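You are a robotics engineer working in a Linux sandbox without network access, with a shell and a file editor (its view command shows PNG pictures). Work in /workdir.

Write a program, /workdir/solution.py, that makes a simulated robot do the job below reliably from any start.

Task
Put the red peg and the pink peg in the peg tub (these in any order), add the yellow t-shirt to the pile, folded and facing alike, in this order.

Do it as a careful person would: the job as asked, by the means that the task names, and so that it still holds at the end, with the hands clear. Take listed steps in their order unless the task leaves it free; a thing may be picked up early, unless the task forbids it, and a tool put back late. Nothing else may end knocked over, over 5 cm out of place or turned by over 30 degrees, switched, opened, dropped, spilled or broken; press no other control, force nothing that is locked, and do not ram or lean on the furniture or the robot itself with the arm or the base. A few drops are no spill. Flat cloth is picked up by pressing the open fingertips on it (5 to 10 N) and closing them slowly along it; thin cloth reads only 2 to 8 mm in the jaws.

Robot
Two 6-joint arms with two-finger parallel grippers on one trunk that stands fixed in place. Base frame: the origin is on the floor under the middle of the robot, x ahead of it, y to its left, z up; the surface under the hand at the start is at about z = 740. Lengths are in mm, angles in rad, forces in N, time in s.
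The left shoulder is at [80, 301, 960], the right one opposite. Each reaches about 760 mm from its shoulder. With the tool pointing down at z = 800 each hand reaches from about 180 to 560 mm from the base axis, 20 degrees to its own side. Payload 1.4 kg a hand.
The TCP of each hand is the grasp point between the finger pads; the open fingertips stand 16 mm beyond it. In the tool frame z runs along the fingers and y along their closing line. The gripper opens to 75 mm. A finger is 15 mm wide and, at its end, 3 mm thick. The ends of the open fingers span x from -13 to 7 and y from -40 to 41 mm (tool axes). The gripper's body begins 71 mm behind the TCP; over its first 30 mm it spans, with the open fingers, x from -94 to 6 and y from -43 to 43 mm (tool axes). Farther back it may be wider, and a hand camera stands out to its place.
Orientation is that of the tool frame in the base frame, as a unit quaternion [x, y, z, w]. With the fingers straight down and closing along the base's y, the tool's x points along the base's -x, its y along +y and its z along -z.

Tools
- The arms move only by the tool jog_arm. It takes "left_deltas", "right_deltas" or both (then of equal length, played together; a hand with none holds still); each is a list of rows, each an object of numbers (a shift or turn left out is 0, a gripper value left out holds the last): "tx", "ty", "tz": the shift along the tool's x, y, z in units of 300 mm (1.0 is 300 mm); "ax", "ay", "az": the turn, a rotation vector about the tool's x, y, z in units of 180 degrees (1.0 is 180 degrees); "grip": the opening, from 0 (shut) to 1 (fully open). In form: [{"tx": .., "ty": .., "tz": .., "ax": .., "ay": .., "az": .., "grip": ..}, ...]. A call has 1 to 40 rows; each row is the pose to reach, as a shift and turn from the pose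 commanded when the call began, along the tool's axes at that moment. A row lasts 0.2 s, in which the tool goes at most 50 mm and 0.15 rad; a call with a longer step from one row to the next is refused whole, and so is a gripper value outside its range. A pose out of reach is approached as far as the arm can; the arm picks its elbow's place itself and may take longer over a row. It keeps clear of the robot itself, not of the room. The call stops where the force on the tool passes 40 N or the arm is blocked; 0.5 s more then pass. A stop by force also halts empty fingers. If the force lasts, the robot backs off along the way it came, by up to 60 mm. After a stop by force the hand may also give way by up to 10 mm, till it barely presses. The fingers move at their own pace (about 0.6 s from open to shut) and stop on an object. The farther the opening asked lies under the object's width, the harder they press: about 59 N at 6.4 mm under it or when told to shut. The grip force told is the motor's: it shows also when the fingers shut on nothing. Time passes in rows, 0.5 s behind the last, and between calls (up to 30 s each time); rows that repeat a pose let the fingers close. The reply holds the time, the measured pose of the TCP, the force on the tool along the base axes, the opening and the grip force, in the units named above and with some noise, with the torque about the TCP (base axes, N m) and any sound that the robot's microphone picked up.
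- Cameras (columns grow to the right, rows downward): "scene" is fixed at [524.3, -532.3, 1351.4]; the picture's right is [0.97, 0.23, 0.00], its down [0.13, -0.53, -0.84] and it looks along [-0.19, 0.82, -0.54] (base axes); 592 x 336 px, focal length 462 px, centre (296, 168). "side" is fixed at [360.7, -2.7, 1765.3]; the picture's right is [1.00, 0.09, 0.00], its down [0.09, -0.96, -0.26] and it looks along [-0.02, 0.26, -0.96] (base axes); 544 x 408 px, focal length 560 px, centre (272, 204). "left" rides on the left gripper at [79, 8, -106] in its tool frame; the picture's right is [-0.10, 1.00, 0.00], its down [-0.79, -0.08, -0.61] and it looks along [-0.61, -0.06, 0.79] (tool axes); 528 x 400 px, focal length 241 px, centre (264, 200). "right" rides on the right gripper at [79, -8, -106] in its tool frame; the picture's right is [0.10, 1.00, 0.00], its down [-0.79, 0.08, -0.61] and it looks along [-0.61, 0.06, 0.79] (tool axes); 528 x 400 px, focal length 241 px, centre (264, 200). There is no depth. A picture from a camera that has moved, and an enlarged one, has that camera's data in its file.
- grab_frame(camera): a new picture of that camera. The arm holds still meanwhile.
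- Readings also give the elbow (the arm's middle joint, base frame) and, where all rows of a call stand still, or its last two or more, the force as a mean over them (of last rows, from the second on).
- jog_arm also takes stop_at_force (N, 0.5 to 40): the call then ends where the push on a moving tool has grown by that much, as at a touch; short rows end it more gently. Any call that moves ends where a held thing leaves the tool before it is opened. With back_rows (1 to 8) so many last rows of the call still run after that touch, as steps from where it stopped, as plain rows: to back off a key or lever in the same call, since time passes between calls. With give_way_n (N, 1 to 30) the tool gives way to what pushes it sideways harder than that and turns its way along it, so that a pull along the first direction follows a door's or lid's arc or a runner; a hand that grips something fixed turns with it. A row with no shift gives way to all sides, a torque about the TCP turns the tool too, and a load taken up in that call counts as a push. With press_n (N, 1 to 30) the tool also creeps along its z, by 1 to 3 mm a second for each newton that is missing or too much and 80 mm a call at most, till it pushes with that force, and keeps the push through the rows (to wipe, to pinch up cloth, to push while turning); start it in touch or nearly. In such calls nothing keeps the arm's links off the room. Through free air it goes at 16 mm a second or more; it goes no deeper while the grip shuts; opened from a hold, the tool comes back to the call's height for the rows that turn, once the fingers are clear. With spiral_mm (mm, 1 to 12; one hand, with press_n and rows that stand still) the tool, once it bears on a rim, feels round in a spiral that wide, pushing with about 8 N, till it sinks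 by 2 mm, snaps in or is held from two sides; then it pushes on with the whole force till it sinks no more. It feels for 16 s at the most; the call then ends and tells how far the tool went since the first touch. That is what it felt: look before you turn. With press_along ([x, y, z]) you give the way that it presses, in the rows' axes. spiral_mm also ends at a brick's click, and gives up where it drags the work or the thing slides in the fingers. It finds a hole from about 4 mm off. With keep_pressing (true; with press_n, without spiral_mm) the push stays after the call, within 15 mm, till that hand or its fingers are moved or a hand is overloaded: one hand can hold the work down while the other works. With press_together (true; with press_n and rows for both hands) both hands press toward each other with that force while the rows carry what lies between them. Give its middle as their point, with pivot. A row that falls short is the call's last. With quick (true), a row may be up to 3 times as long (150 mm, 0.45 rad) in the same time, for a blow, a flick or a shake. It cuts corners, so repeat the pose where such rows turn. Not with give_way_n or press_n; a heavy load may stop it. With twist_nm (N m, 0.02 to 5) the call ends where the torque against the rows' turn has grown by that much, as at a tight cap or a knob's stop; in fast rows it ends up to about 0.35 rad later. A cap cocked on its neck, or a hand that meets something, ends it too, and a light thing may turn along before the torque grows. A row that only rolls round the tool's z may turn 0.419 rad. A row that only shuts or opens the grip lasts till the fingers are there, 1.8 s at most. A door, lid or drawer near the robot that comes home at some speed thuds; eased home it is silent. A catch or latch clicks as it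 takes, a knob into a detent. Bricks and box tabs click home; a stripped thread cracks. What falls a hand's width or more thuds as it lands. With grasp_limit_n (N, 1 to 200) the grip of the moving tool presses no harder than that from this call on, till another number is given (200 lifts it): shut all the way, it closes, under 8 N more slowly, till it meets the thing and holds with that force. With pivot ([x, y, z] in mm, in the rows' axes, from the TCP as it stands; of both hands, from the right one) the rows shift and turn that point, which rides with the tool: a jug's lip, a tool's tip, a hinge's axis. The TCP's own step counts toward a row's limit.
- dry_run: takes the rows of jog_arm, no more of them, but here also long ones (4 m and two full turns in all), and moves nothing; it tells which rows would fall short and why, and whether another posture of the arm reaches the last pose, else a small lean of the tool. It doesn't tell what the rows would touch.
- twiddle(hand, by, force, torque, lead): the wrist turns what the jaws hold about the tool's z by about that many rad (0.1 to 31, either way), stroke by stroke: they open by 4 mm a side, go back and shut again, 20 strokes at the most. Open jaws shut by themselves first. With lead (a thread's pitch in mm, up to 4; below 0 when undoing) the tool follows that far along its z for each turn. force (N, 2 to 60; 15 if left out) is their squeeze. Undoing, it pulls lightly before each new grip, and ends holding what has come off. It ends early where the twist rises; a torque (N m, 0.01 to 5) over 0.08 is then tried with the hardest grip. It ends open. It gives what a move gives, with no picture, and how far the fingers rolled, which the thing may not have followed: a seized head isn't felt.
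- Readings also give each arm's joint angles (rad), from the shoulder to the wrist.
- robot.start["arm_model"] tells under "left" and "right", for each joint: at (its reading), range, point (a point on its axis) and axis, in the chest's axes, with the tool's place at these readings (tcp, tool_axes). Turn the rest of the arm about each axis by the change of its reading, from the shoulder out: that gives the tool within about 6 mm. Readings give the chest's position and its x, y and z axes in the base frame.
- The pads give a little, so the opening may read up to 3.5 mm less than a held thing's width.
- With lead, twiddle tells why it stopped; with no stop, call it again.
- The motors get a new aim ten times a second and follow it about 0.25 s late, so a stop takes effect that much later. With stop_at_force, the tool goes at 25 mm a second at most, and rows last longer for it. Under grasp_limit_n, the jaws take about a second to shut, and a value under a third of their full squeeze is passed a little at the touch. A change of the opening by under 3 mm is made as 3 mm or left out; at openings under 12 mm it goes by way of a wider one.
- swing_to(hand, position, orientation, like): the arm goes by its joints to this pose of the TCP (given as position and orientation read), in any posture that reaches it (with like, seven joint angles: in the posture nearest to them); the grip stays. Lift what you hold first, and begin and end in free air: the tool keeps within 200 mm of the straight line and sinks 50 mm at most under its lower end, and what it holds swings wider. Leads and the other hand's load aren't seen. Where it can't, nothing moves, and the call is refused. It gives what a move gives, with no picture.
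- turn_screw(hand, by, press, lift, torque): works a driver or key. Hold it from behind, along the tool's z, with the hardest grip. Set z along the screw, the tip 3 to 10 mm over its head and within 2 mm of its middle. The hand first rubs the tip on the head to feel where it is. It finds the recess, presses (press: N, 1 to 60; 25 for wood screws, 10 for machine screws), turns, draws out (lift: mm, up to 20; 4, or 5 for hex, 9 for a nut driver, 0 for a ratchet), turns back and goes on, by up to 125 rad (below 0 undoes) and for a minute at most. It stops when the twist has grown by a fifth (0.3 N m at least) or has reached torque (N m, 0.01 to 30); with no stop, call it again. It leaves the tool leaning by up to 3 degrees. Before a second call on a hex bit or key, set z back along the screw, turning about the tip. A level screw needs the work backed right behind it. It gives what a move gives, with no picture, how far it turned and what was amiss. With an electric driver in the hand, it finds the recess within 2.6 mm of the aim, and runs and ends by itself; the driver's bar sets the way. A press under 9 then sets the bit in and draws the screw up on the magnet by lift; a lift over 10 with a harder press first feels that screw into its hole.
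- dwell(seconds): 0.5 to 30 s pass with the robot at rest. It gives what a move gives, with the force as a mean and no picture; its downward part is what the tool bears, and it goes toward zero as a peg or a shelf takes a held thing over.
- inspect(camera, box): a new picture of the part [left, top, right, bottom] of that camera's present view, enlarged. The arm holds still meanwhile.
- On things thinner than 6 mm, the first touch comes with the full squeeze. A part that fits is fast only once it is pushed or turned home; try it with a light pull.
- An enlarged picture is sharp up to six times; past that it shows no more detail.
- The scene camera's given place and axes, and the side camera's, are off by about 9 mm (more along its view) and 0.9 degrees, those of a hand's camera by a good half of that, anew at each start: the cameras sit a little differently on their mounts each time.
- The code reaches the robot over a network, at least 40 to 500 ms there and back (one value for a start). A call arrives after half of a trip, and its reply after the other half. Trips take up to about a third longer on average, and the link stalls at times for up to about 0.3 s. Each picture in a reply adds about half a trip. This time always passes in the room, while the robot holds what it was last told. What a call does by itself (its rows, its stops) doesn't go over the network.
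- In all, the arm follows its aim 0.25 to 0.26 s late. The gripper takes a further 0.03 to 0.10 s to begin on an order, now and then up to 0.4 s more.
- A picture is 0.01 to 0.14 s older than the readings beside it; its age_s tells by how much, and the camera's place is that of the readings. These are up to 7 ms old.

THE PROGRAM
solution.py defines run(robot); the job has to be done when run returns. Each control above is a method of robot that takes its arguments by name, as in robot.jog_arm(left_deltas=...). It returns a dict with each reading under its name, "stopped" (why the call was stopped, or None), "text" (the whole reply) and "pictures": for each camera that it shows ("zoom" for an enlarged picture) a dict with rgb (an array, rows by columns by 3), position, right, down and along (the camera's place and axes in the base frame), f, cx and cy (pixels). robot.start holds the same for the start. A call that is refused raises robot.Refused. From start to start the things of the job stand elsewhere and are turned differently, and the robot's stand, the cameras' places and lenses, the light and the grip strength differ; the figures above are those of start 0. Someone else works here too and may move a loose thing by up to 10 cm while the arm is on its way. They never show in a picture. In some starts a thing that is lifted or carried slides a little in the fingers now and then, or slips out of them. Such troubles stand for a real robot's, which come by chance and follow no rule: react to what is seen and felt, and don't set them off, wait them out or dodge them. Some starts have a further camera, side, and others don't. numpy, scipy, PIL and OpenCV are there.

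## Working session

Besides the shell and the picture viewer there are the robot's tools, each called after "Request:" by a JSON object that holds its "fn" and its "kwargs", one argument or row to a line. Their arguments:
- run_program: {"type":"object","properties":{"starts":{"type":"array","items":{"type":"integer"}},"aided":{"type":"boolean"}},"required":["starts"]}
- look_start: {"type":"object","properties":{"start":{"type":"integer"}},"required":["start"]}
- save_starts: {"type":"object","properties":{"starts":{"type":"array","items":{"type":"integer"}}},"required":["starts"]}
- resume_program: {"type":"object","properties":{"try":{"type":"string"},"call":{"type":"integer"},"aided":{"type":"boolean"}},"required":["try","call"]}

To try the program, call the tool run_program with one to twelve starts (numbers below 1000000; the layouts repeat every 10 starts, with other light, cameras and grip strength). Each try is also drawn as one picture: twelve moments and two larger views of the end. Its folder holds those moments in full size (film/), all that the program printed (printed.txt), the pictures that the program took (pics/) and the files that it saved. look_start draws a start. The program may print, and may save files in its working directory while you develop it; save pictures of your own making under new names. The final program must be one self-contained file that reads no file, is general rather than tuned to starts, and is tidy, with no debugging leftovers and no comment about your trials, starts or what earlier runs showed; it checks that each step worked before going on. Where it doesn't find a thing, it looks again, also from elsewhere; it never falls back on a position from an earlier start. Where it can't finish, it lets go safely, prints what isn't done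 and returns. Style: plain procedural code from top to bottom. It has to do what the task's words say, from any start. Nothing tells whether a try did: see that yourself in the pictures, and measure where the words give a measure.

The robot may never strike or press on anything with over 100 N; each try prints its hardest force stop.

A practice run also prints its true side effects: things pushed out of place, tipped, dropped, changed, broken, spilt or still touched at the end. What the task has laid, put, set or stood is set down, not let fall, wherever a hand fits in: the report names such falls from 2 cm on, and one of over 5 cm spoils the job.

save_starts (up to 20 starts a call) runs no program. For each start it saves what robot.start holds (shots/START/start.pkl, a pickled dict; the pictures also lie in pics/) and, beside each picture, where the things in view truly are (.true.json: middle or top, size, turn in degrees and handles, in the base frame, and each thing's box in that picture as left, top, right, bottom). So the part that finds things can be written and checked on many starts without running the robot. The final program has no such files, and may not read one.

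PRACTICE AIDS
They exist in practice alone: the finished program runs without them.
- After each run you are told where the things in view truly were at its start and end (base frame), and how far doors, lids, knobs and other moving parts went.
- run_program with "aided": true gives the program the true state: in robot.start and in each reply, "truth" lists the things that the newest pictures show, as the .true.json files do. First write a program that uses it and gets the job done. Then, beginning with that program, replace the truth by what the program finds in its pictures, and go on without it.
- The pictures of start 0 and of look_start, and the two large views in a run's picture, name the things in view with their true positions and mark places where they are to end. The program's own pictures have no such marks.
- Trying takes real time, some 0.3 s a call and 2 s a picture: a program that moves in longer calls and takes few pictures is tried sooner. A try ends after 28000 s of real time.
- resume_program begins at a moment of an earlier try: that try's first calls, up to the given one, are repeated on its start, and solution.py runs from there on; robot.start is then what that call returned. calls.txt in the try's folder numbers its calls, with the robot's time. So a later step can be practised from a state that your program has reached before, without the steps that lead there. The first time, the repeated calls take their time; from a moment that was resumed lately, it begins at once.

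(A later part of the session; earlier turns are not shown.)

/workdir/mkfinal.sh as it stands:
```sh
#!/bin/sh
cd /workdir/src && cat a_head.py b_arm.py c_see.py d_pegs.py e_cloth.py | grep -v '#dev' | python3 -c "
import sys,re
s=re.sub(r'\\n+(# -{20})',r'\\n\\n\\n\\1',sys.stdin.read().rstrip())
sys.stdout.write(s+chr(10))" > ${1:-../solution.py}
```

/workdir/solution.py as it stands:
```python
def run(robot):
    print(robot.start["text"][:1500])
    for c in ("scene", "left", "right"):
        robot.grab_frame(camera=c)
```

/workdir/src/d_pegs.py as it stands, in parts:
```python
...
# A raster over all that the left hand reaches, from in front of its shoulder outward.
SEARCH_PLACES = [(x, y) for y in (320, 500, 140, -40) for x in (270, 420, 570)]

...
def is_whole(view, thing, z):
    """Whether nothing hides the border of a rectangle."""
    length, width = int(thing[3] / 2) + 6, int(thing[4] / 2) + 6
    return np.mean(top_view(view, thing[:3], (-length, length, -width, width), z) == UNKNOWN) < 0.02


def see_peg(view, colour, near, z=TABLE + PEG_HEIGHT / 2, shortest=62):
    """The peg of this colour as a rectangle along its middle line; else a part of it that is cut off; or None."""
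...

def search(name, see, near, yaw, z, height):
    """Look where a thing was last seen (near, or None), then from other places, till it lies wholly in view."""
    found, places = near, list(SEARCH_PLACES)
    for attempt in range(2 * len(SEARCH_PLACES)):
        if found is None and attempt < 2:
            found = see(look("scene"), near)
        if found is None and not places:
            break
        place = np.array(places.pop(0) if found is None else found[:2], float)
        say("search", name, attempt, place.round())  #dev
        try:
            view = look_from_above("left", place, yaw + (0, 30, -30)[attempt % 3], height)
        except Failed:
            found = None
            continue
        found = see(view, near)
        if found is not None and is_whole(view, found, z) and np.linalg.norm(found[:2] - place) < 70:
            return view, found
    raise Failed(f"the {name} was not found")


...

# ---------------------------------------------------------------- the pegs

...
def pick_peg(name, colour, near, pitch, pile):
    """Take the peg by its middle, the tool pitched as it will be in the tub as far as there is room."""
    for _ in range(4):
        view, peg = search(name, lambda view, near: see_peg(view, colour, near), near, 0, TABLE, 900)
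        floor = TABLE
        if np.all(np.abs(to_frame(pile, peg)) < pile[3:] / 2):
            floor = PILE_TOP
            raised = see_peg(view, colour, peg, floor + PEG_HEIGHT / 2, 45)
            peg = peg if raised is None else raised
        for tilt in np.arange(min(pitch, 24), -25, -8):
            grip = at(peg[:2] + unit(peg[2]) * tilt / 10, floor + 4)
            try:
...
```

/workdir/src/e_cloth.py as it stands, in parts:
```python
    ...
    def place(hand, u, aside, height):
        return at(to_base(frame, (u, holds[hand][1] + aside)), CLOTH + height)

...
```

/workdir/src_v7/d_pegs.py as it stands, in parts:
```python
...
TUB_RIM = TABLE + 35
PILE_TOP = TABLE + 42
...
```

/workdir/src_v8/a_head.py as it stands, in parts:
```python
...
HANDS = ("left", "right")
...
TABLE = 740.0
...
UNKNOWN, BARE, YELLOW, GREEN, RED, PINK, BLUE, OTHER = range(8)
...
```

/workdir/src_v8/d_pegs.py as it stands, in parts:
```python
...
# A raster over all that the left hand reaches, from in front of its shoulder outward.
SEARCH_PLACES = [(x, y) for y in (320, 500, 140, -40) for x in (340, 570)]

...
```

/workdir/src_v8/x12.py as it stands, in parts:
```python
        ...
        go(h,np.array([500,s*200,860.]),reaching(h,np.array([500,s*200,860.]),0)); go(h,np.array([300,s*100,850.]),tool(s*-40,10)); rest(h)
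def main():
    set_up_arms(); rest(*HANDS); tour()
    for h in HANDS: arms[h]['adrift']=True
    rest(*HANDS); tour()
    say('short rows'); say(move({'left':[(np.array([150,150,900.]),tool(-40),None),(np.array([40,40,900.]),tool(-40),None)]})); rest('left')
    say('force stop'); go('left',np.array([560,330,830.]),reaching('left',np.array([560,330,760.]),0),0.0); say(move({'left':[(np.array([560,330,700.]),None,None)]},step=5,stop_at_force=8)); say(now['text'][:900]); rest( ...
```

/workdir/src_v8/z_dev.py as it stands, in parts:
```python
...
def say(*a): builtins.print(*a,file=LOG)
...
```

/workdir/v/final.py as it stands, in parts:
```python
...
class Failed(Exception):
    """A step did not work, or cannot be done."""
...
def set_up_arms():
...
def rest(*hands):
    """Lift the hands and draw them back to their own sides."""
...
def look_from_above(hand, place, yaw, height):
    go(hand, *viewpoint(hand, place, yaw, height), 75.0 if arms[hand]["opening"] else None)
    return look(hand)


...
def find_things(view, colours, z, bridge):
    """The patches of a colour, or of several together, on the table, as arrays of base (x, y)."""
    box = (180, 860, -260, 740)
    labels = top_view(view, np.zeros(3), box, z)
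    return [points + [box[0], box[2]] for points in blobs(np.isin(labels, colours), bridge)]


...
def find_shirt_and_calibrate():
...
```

View /workdir/v/p.png

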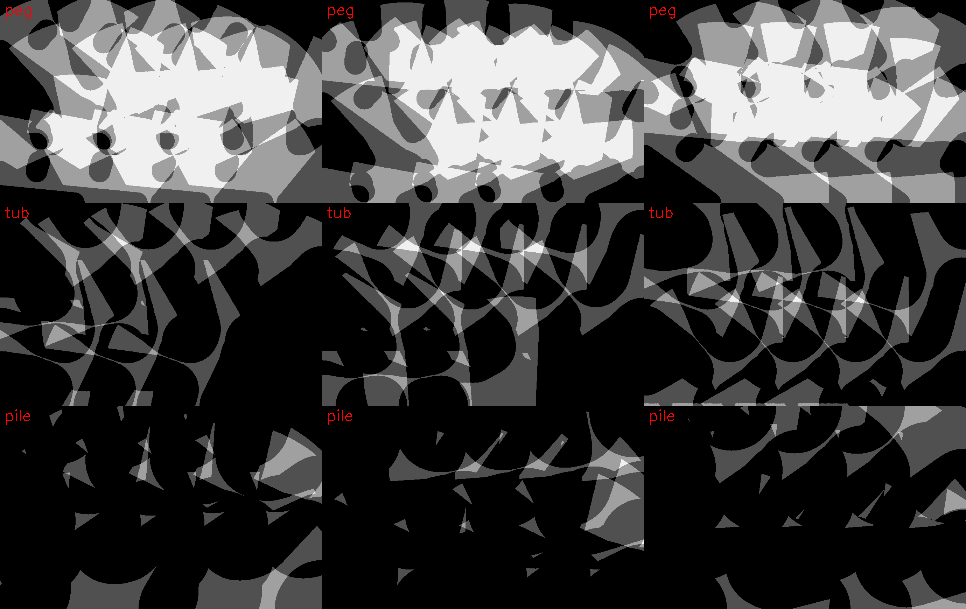

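```bash
cd /workdir && cp src_v8/d_pegs.py src/d_pegs.py && python3 - <<'E'
p='src/d_pegs.py'; s=open(p).read()
s=s.replace("for x in (340, 570)]","for x in (420, 570, 270)]").replace("SEARCH_PLACES = [(x, y) for","SEARCH_PLACES = [np.array([x, y], float) for")
a=s.index('def search(name'); b=s.index('# ---------------------------------------------------------------- the pegs')
s=s[:a]+'''def glimpses(view, colour, z):
    """The places within the left hand's reach at which something shows this colour."""
    places = [points.mean(0) for points in find_things(view, colour, z, 13)]
    return [place for place in places if place[0] < 780 and place[1] > -100][:3]


def search(name, see, colour, near, yaw, z, height):
    """Look for a thing till it lies wholly in view. Gives that view and the thing.

    The left hand looks where it was last seen (near, or None), then where its colour shows, then all over.
    """
    found, places = near, SEARCH_PLACES
    tried = []
    for attempt in range(30):
        if found is None and attempt < 2:
            view = look("scene")
            found, places = see(view, near), glimpses(view, colour, z) + places
        places = [place for place in places if all(np.linalg.norm(place - old) > 30 for old in tried)]
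        if found is None and not places:
            break
        tried.append(places[0] if found is None else found[:2])
        say("search", name, attempt, tried[-1].round())  #dev
        try:
            view = look_from_above("left", tried[-1], yaw + (0, 30, -30)[attempt % 3], height)
        except Failed:
            found = None
            continue
        found, places = see(view, near), glimpses(view, colour, z) + places
        if found is not None and is_whole(view, found, z) and np.linalg.norm(found[:2] - tried[-1]) < 70:
            return view, found
    raise Failed(f"the {name} was not found")


def find_peg(name, colour, near):
    return search(name, lambda view, near: see_peg(view, colour, near), colour, near, 0, TABLE, 900)


def find_tub(near):
    return search("peg tub", see_tub, GREEN, near, 70, TUB_RIM, 940)


def find_pile(near, yaw=10):
    return search("pile", see_pile, BLUE, near, yaw, PILE_TOP, 1010)[1]


'''+s[b:]
s=s.replace("""    found, places = near, SEARCH_PLACES
    tried = []
""","""    found, places, tried = near, SEARCH_PLACES, []
""")
old='view, peg = search(name, lambda view, near: see_peg(view, colour, near), near, 0, TABLE, 900)'
assert old in s
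s=s.replace(old,'view, peg = find_peg(name, colour, near)')
open(p,'w').write(s)
# test driver: the searches alone, with the scene camera blinded on every other pass
open('src/x13.py','w').write('''def main():
    global look
    set_up_arms(); find_shirt_and_calibrate(); real=look
    def blind(c):
        v=real(c)
        if c=='scene': v['labels'][:]=UNKNOWN
        return v
    for mode in (real,blind):
        look=mode; rest(*HANDS); say('MODE',mode.__name__)
        try:
            say('FOUND pile',find_pile(None).round()); say('FOUND tub',find_tub(None)[1].round())
            say('FOUND red',find_peg('red peg',RED,None)[1].round()); find_tub(np.array([640.,480])); say('FOUND pink',find_peg('pink peg',PINK,None)[1].round())
        except Failed as e: say('FAILED',e)
    rest(*HANDS)
''')
E
./mk.sh x13.py && echo ok
```

```text
ok
```

Request:
{"fn": "run_program", "kwargs": {
  "starts": [141,142,150,153,156,157,158,159]
}}

```text
start 141: the program ran to its end; ended at 132 s after 100 calls; force stops 0; side effects: none; picture: runs/048_start141/film.png
truly, at the start (base frame, mm): red peg middle [249.0, 363.0, 748.0], turned 19.0 degrees; peg tub middle [612.0, 552.0, 757.0], turned 76.0 degrees; pink peg middle [387.0, 326.0, 748.0], turned 36.0 degrees; yellow t-shirt middle [441.0, 100.0, 742.0], its own corners (two of the hem, then the upper outer ends) [[209.0, -67.0, 742.0], [210.0, 266.0, 742.0], [556.0, 352.0, 743.0], [556.0, -153.0, 743.0]], the middle of its top edge [644.0, 100.0, 742.0], 100% lying open; folded blue t-shirt middle [378.0, 548.0, 771.0], turned -101.0 degrees; folded white t-shirt middle [376.0, 548.0, 750.0], turned -104.0 degrees; side panel middle [287.0, -295.0, 768.0], turned -90.0 degrees; side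 panel middle [235.0, -295.0, 768.0], turned -90.0 degrees; green roof middle [375.0, -291.0, 750.0], turned -90.0 degrees
truly, at the end (base frame, mm): red peg middle [249.0, 363.0, 748.0], turned 19.0 degrees; peg tub middle [612.0, 552.0, 757.0], turned 76.0 degrees; pink peg middle [387.0, 326.0, 748.0], turned 36.0 degrees; yellow t-shirt middle [441.0, 100.0, 742.0], its own corners (two of the hem, then the upper outer ends) [[209.0, -67.0, 742.0], [210.0, 266.0, 742.0], [556.0, 352.0, 743.0], [556.0, -153.0, 743.0]], the middle of its top edge [644.0, 100.0, 742.0], 100% lying open; side panel middle [287.0, -295.0, 768.0], turned -90.0 degrees; side panel middle [235.0, -295.0, 768.0], turned -90.0 degrees; long bench middle [245.0, -450.0, 749.0], turned -90.0 degrees; green roof middle [375.0, -291.0, 750.0], turned -90.0 degrees; folded blue t-shirt middle [378.0, 548.0, 771.0], turned -101.0 degrees; long bench middle [245.0, -565.0, 749.0], turned -90.0 degrees; folded white t-shirt middle [376.0, 548.0, 750.0], turned -104.0 degrees; floor board middle [498.0, -395.0, 779.0], turned -90.0 degrees; driver seat middle [245.0, -660.0, 757.0], turned -90.0 degrees; leaflet middle [643.0, -560.0, 873.0], turned -90.0 degrees

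start 142: the program ran to its end; ended at 132 s after 101 calls; force stops 0; side effects: none; picture: runs/048_start142/film.png
truly, at the start (base frame, mm): red peg middle [305.0, 283.0, 748.0], turned 0.0 degrees; peg tub middle [717.0, 515.0, 757.0], turned -89.0 degrees; pink peg middle [313.0, 244.0, 748.0], turned -3.0 degrees; yellow t-shirt middle [491.0, 50.0, 742.0], its own corners (two of the hem, then the upper outer ends) [[259.0, -117.0, 742.0], [260.0, 216.0, 742.0], [606.0, 302.0, 743.0], [606.0, -203.0, 743.0]], the middle of its top edge [694.0, 50.0, 742.0], 100% lying open; folded blue t-shirt middle [401.0, 462.0, 771.0], turned -86.0 degrees; folded white t-shirt middle [402.0, 468.0, 750.0], turned -89.0 degrees; side panel middle [285.0, -345.0, 768.0], turned -90.0 degrees; side panel middle [337.0, -345.0, 768.0], turned -90.0 degrees; green roof middle [425.0, -341.0, 750.0], turned -90.0 degrees
truly, at the end (base frame, mm): red peg middle [305.0, 283.0, 748.0], turned 0.0 degrees; peg tub middle [717.0, 515.0, 757.0], turned -89.0 degrees; pink peg middle [313.0, 244.0, 748.0], turned -3.0 degrees; yellow t-shirt middle [491.0, 50.0, 742.0], its own corners (two of the hem, then the upper outer ends) [[259.0, -117.0, 742.0], [260.0, 216.0, 742.0], [606.0, 302.0, 743.0], [606.0, -203.0, 743.0]], the middle of its top edge [694.0, 50.0, 742.0], 100% lying open; side panel middle [285.0, -345.0, 768.0], turned -90.0 degrees; side panel middle [337.0, -345.0, 768.0], turned -90.0 degrees; folded blue t-shirt middle [401.0, 462.0, 771.0], turned -86.0 degrees; long bench middle [295.0, -500.0, 749.0], turned -90.0 degrees; folded white t-shirt middle [402.0, 468.0, 750.0], turned -89.0 degrees; green roof middle [425.0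, -341.0, 750.0], turned -90.0 degrees; long bench middle [295.0, -615.0, 749.0], turned -90.0 degrees; floor board middle [548.0, -445.0, 779.0], turned -90.0 degrees; driver seat middle [295.0, -710.0, 757.0], turned -90.0 degrees

start 150: the program ran to its end; ended at 121 s after 100 calls; force stops 0; side effects: none; picture: runs/048_start150/film.png
truly, at the start (base frame, mm): red peg middle [286.0, 262.0, 748.0], turned -32.0 degrees; peg tub middle [622.0, 402.0, 757.0], turned -75.0 degrees; pink peg middle [454.0, 266.0, 748.0], turned -16.0 degrees; yellow t-shirt middle [491.0, 50.0, 742.0], its own corners (two of the hem, then the upper outer ends) [[259.0, -117.0, 742.0], [260.0, 216.0, 742.0], [606.0, 302.0, 743.0], [606.0, -203.0, 743.0]], the middle of its top edge [694.0, 50.0, 742.0], 100% lying open; folded blue t-shirt middle [376.0, 452.0, 771.0], turned -88.0 degrees; folded white t-shirt middle [374.0, 456.0, 750.0], turned -91.0 degrees; side panel middle [285.0, -345.0, 768.0], turned -90.0 degrees; side panel middle [337.0, -345.0, 768.0], turned -90.0 degrees; green roof middle [425.0, -341.0, 750.0], turned -90.0 degrees
truly, at the end (base frame, mm): red peg middle [286.0, 262.0, 748.0], turned -32.0 degrees; peg tub middle [622.0, 402.0, 757.0], turned -75.0 degrees; pink peg middle [454.0, 266.0, 748.0], turned -16.0 degrees; yellow t-shirt middle [491.0, 50.0, 742.0], its own corners (two of the hem, then the upper outer ends) [[259.0, -117.0, 742.0], [260.0, 216.0, 742.0], [606.0, 302.0, 743.0], [606.0, -203.0, 743.0]], the middle of its top edge [694.0, 50.0, 742.0], 100% lying open; side panel middle [285.0, -345.0, 768.0], turned -90.0 degrees; side panel middle [337.0, -345.0, 768.0], turned -90.0 degrees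; folded blue t-shirt middle [376.0, 452.0, 771.0], turned -88.0 degrees; green roof middle [425.0, -341.0, 750.0], turned -90.0 degrees; long bench middle [295.0, -500.0, 749.0], turned -90.0 degrees; folded white t-shirt middle [374.0, 456.0, 750.0], turned -91.0 degrees; long bench middle [295.0, -615.0, 749.0], turned -90.0 degrees; floor board middle [548.0, -445.0, 779.0], turned -90.0 degrees; driver seat middle [295.0, -710.0, 757.0], turned -90.0 degrees

start 153: the program ran to its end; ended at 127 s after 97 calls; force stops 0; side effects: none; picture: runs/048_start153/film.png
truly, at the start (base frame, mm): red peg middle [311.0, 307.0, 748.0], turned 2.0 degrees; peg tub middle [645.0, 447.0, 757.0], turned 120.0 degrees; pink peg middle [416.0, 334.0, 748.0], turned -7.0 degrees; yellow t-shirt middle [491.0, 100.0, 742.0], its own corners (two of the hem, then the upper outer ends) [[259.0, -67.0, 742.0], [260.0, 266.0, 742.0], [606.0, 352.0, 743.0], [606.0, -153.0, 743.0]], the middle of its top edge [694.0, 100.0, 742.0], 100% lying open; folded blue t-shirt middle [384.0, 492.0, 771.0], turned -82.0 degrees; folded white t-shirt middle [384.0, 500.0, 750.0], turned -84.0 degrees; side panel middle [285.0, -295.0, 768.0], turned -90.0 degrees; side panel middle [337.0, -295.0, 768.0], turned -90.0 degrees; green roof middle [425.0, -291.0, 750.0], turned -90.0 degrees
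truly, at the end (base frame, mm): red peg middle [311.0, 307.0, 748.0], turned 2.0 degrees; peg tub middle [645.0, 447.0, 757.0], turned 120.0 degrees; pink peg middle [416.0, 334.0, 748.0], turned -7.0 degrees; yellow t-shirt middle [491.0, 100.0, 742.0], its own corners (two of the hem, then the upper outer ends) [[259.0, -67.0, 742.0], [260.0, 266.0, 742.0], [606.0, 352.0, 743.0], [606.0, -153.0, 743.0]], the middle of its top edge [694.0, 100.0, 742.0], 100% lying open; side panel middle [285.0, -295.0, 768.0], turned -90.0 degrees; side panel middle [337.0, -295.0, 768.0], turned -90.0 degrees; long bench middle [295.0, -450.0, 749.0], turned -90.0 degrees; folded blue t-shirt middle [384.0, 492.0, 771.0], turned -82.0 degrees; green roof middle [425.0, -291.0, 750.0], turned -90.0 degrees; folded white t-shirt middle [384.0, 500.0, 750.0], turned -84.0 degrees; long bench middle [295.0, -565.0, 749.0], turned -90.0 degrees; floor board middle [548.0, -395.0, 779.0], turned -90.0 degrees; driver seat middle [295.0, -660.0, 757.0], turned -90.0 degrees; windscreen frame middle [295.0, -715.0, 768.0], turned -90.0 degrees

start 156: the program ran to its end; ended at 132 s after 94 calls; force stops 0; side effects: none; picture: runs/048_start156/film.png
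truly, at the start (base frame, mm): red peg middle [276.0, 341.0, 748.0], turned -11.0 degrees; peg tub middle [609.0, 493.0, 757.0], turned -164.0 degrees; pink peg middle [375.0, 341.0, 748.0], turned 0.0 degrees; yellow t-shirt middle [441.0, 150.0, 742.0], its own corners (two of the hem, then the upper outer ends) [[210.0, -17.0, 742.0], [210.0, 316.0, 742.0], [556.0, 402.0, 743.0], [556.0, -103.0, 743.0]], the middle of its top edge [644.0, 150.0, 742.0], 100% lying open; folded blue t-shirt middle [351.0, 541.0, 771.0], turned -90.0 degrees; folded white t-shirt middle [349.0, 543.0, 750.0], turned -93.0 degrees; side panel middle [287.0, -245.0, 768.0], turned -90.0 degrees; side panel middle [235.0, -245.0, 768.0], turned -90.0 degrees; green roof middle [375.0, -241.0, 750.0], turned -90.0 degrees
truly, at the end (base frame, mm): red peg middle [276.0, 341.0, 748.0], turned -11.0 degrees; peg tub middle [609.0, 493.0, 757.0], turned -164.0 degrees; pink peg middle [375.0, 341.0, 748.0], turned 0.0 degrees; yellow t-shirt middle [441.0, 150.0, 742.0], its own corners (two of the hem, then the upper outer ends) [[210.0, -17.0, 742.0], [210.0, 316.0, 742.0], [556.0, 402.0, 743.0], [556.0, -103.0, 743.0]], the middle of its top edge [644.0, 150.0, 742.0], 100% lying open; long bench middle [245.0, -400.0, 749.0], turned -90.0 degrees; side panel middle [287.0, -245.0, 768.0], turned -90.0 degrees; side panel middle [235.0, -245.0, 768.0], turned -90.0 degrees; long bench middle [245.0, -515.0, 749.0], turned -90.0 degrees; green roof middle [375.0, -241.0, 750.0], turned -90.0 degrees; folded blue t-shirt middle [351.0, 541.0, 771.0], turned -90.0 degrees; folded white t-shirt middle [349.0, 543.0, 750.0], turned -93.0 degrees; floor board middle [498.0, -345.0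, 779.0], turned -90.0 degrees; driver seat middle [245.0, -610.0, 757.0], turned -90.0 degrees; windscreen frame middle [245.0, -665.0, 768.0], turned -90.0 degrees; leaflet middle [643.0, -510.0, 873.0], turned -90.0 degrees

start 157: the program ran to its end; ended at 163 s after 96 calls; force stops 0; side effects: none; picture: runs/048_start157/film.png
truly, at the start (base frame, mm): red peg middle [326.0, 288.0, 748.0], turned -3.0 degrees; peg tub middle [620.0, 589.0, 757.0], turned 71.0 degrees; pink peg middle [446.0, 307.0, 748.0], turned 21.0 degrees; yellow t-shirt middle [491.0, 100.0, 742.0], its own corners (two of the hem, then the upper outer ends) [[259.0, -67.0, 742.0], [260.0, 266.0, 742.0], [606.0, 352.0, 743.0], [606.0, -153.0, 743.0]], the middle of its top edge [694.0, 100.0, 742.0], 100% lying open; folded blue t-shirt middle [386.0, 492.0, 771.0], turned -81.0 degrees; folded white t-shirt middle [385.0, 501.0, 750.0], turned -83.0 degrees; side panel middle [285.0, -295.0, 768.0], turned -90.0 degrees; side panel middle [337.0, -295.0, 768.0], turned -90.0 degrees; green roof middle [425.0, -291.0, 750.0], turned -90.0 degrees
truly, at the end (base frame, mm): red peg middle [326.0, 288.0, 748.0], turned -3.0 degrees; peg tub middle [620.0, 589.0, 757.0], turned 71.0 degrees; pink peg middle [446.0, 307.0, 748.0], turned 21.0 degrees; yellow t-shirt middle [491.0, 100.0, 742.0], its own corners (two of the hem, then the upper outer ends) [[259.0, -67.0, 742.0], [260.0, 266.0, 742.0], [606.0, 352.0, 743.0], [606.0, -153.0, 743.0]], the middle of its top edge [694.0, 100.0, 742.0], 100% lying open; side panel middle [285.0, -295.0, 768.0], turned -90.0 degrees; side panel middle [337.0, -295.0, 768.0], turned -90.0 degrees; long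 bench middle [295.0, -450.0, 749.0], turned -90.0 degrees; folded blue t-shirt middle [386.0, 492.0, 771.0], turned -81.0 degrees; green roof middle [425.0, -291.0, 750.0], turned -90.0 degrees; folded white t-shirt middle [385.0, 501.0, 750.0], turned -83.0 degrees; long bench middle [295.0, -565.0, 749.0], turned -90.0 degrees; floor board middle [548.0, -395.0, 779.0], turned -90.0 degrees; driver seat middle [295.0, -660.0, 757.0], turned -90.0 degrees; windscreen frame middle [295.0, -715.0, 768.0], turned -90.0 degrees

start 158: the program ran to its end; ended at 136 s after 97 calls; force stops 0; side effects: none; picture: runs/048_start158/film.png
truly, at the start (base frame, mm): red peg middle [283.0, 376.0, 748.0], turned -16.0 degrees; peg tub middle [704.0, 443.0, 757.0], turned -6.0 degrees; pink peg middle [418.0, 365.0, 748.0], turned 5.0 degrees; yellow t-shirt middle [491.0, 150.0, 742.0], its own corners (two of the hem, then the upper outer ends) [[260.0, -17.0, 742.0], [260.0, 316.0, 742.0], [606.0, 402.0, 743.0], [606.0, -103.0, 743.0]], the middle of its top edge [694.0, 150.0, 742.0], 100% lying open; folded blue t-shirt middle [397.0, 542.0, 771.0], turned -76.0 degrees; folded white t-shirt middle [396.0, 551.0, 750.0], turned -78.0 degrees; side panel middle [285.0, -245.0, 768.0], turned -90.0 degrees; side panel middle [337.0, -245.0, 768.0], turned -90.0 degrees; green roof middle [425.0, -241.0, 750.0], turned -90.0 degrees
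truly, at the end (base frame, mm): red peg middle [283.0, 376.0, 748.0], turned -16.0 degrees; peg tub middle [704.0, 443.0, 757.0], turned -6.0 degrees; pink peg middle [418.0, 365.0, 748.0], turned 5.0 degrees; yellow t-shirt middle [491.0, 150.0, 742.0], its own corners (two of the hem, then the upper outer ends) [[260.0, -17.0, 742.0], [260.0, 316.0, 742.0], [606.0, 402.0, 743.0], [606.0, -103.0, 743.0]], the middle of its top edge [694.0, 150.0, 742.0], 100% lying open; long bench middle [295.0, -400.0, 749.0], turned -90.0 degrees; side panel middle [285.0, -245.0, 768.0], turned -90.0 degrees; side panel middle [337.0, -245.0, 768.0], turned -90.0 degrees; long bench middle [295.0, -515.0, 749.0], turned -90.0 degrees; green roof middle [425.0, -241.0, 750.0], turned -90.0 degrees; folded blue t-shirt middle [397.0, 542.0, 771.0], turned -76.0 degrees; folded white t-shirt middle [396.0, 551.0, 750.0], turned -78.0 degrees; driver seat middle [295.0, -610.0, 757.0], turned -90.0 degrees; floor board middle [548.0, -345.0, 779.0], turned -90.0 degrees; windscreen frame middle [295.0, -665.0, 768.0], turned -90.0 degrees; leaflet middle [693.0, -510.0, 873.0], turned -90.0 degrees

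start 159: the program ran to its end; ended at 123 s after 102 calls; force stops 0; side effects: none; picture: runs/048_start159/film.png
truly, at the start (base frame, mm): red peg middle [277.0, 243.0, 748.0], turned -9.0 degrees; peg tub middle [656.0, 547.0, 757.0], turned 112.0 degrees; pink peg middle [338.0, 290.0, 748.0], turned 0.0 degrees; yellow t-shirt middle [491.0, 50.0, 742.0], its own corners (two of the hem, then the upper outer ends) [[259.0, -117.0, 742.0], [260.0, 216.0, 742.0], [606.0, 302.0, 743.0], [606.0, -203.0, 743.0]], the middle of its top edge [694.0, 50.0, 742.0], 100% lying open; folded blue t-shirt middle [391.0, 433.0, 771.0], turned -82.0 degrees; folded white t-shirt middle [391.0, 441.0, 750.0], turned -85.0 degrees; side panel middle [285.0, -345.0, 768.0], turned -90.0 degrees; side panel middle [337.0, -345.0, 768.0], turned -90.0 degrees; green roof middle [425.0, -341.0, 750.0], turned -90.0 degrees
truly, at the end (base frame, mm): red peg middle [277.0, 243.0, 748.0], turned -9.0 degrees; peg tub middle [656.0, 547.0, 757.0], turned 112.0 degrees; pink peg middle [338.0, 290.0, 748.0], turned 0.0 degrees; yellow t-shirt middle [491.0, 50.0, 742.0], its own corners (two of the hem, then the upper outer ends) [[259.0, -117.0, 742.0], [260.0, 216.0, 742.0], [606.0, 302.0, 743.0], [606.0, -203.0, 743.0]], the middle of its top edge [694.0, 50.0, 742.0], 100% lying open; side panel middle [285.0, -345.0, 768.0], turned -90.0 degrees; side panel middle [337.0, -345.0, 768.0], turned -90.0 degrees; folded blue t-shirt middle [391.0, 433.0, 771.0], turned -82.0 degrees; folded white t-shirt middle [391.0, 441.0, 750.0], turned -85.0 degrees; long bench middle [295.0, -500.0, 749.0], turned -90.0 degrees; green roof middle [425.0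, -341.0, 750.0], turned -90.0 degrees; long bench middle [295.0, -615.0, 749.0], turned -90.0 degrees; floor board middle [548.0, -445.0, 779.0], turned -90.0 degrees; driver seat middle [295.0, -710.0, 757.0], turned -90.0 degrees
```

```bash
cd /workdir && ./mkfinal.sh && python3 -m py_compile solution.py; for d in runs/048_*; do echo "$d: $(grep -E '^(search|FOUND|FAILED|MODE|Traceback)' $d/log.txt | awk '/^search/{n++; next} /^MODE/{printf "| %s: ",$2; n=0; next} {printf "%s(%d) %s%s ",$2,n,$3,$4; n=0}')"; done; grep -l "    >" runs/048_*/log.txt
```

```text
runs/048_start141: | look: pile(2) [376.548. tub(1) [612.546. red(1) [248.363. pink(3) [388.326. | blind: pile(3) [376.549. tub(2) [612.548. red(3) [248.364. pink(3) [386.325. 
runs/048_start142: | look: pile(2) [381.463. tub(1) [695.512. red(1) [287.282. pink(2) [296.244. | blind: pile(2) [380.463. tub(2) [694.512. red(4) [288.282. pink(4) [296.244. 
runs/048_start150: | look: pile(1) [375.447. tub(1) [623.389. red(1) [288.259. pink(3) [456.259. | blind: pile(2) [377.450. tub(2) [625.389. red(4) [287.258. pink(4) [453.259. 
runs/048_start153: | look: pile(2) [370.495. tub(1) [627.445. red(1) [300.309. pink(2) [404.335. | blind: pile(2) [367.494. tub(3) [628.443. red(4) [299.307. pink(2) [404.336. 
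runs/048_start156: | look: pile(1) [342.542. tub(1) [604.491. red(1) [272.343. pink(2) [372.341. | blind: pile(3) [342.542. tub(2) [603.492. red(3) [273.344. pink(3) [372.344. 
runs/048_start157: | look: pile(1) [374.489. tub(1) [614.579. red(1) [317.286. pink(3) [438.303. | blind: pile(2) [374.489. tub(2) [613.578. red(4) [319.286. pink(3) [439.303. 
runs/048_start158: | look: pile(1) [399.533. tub(1) [704.429. red(1) [287.371. pink(3) [423.359. | blind: pile(2) [397.535. tub(2) [703.430. red(4) [286.372. pink(3) [423.360. 
runs/048_start159: | look: pile(1) [387.431. tub(1) [651.535. red(1) [278.242. pink(3) [339.288. | blind: pile(2) [388.431. tub(2) [656.539. red(5) [279.240. pink(4) [341.286. 
```

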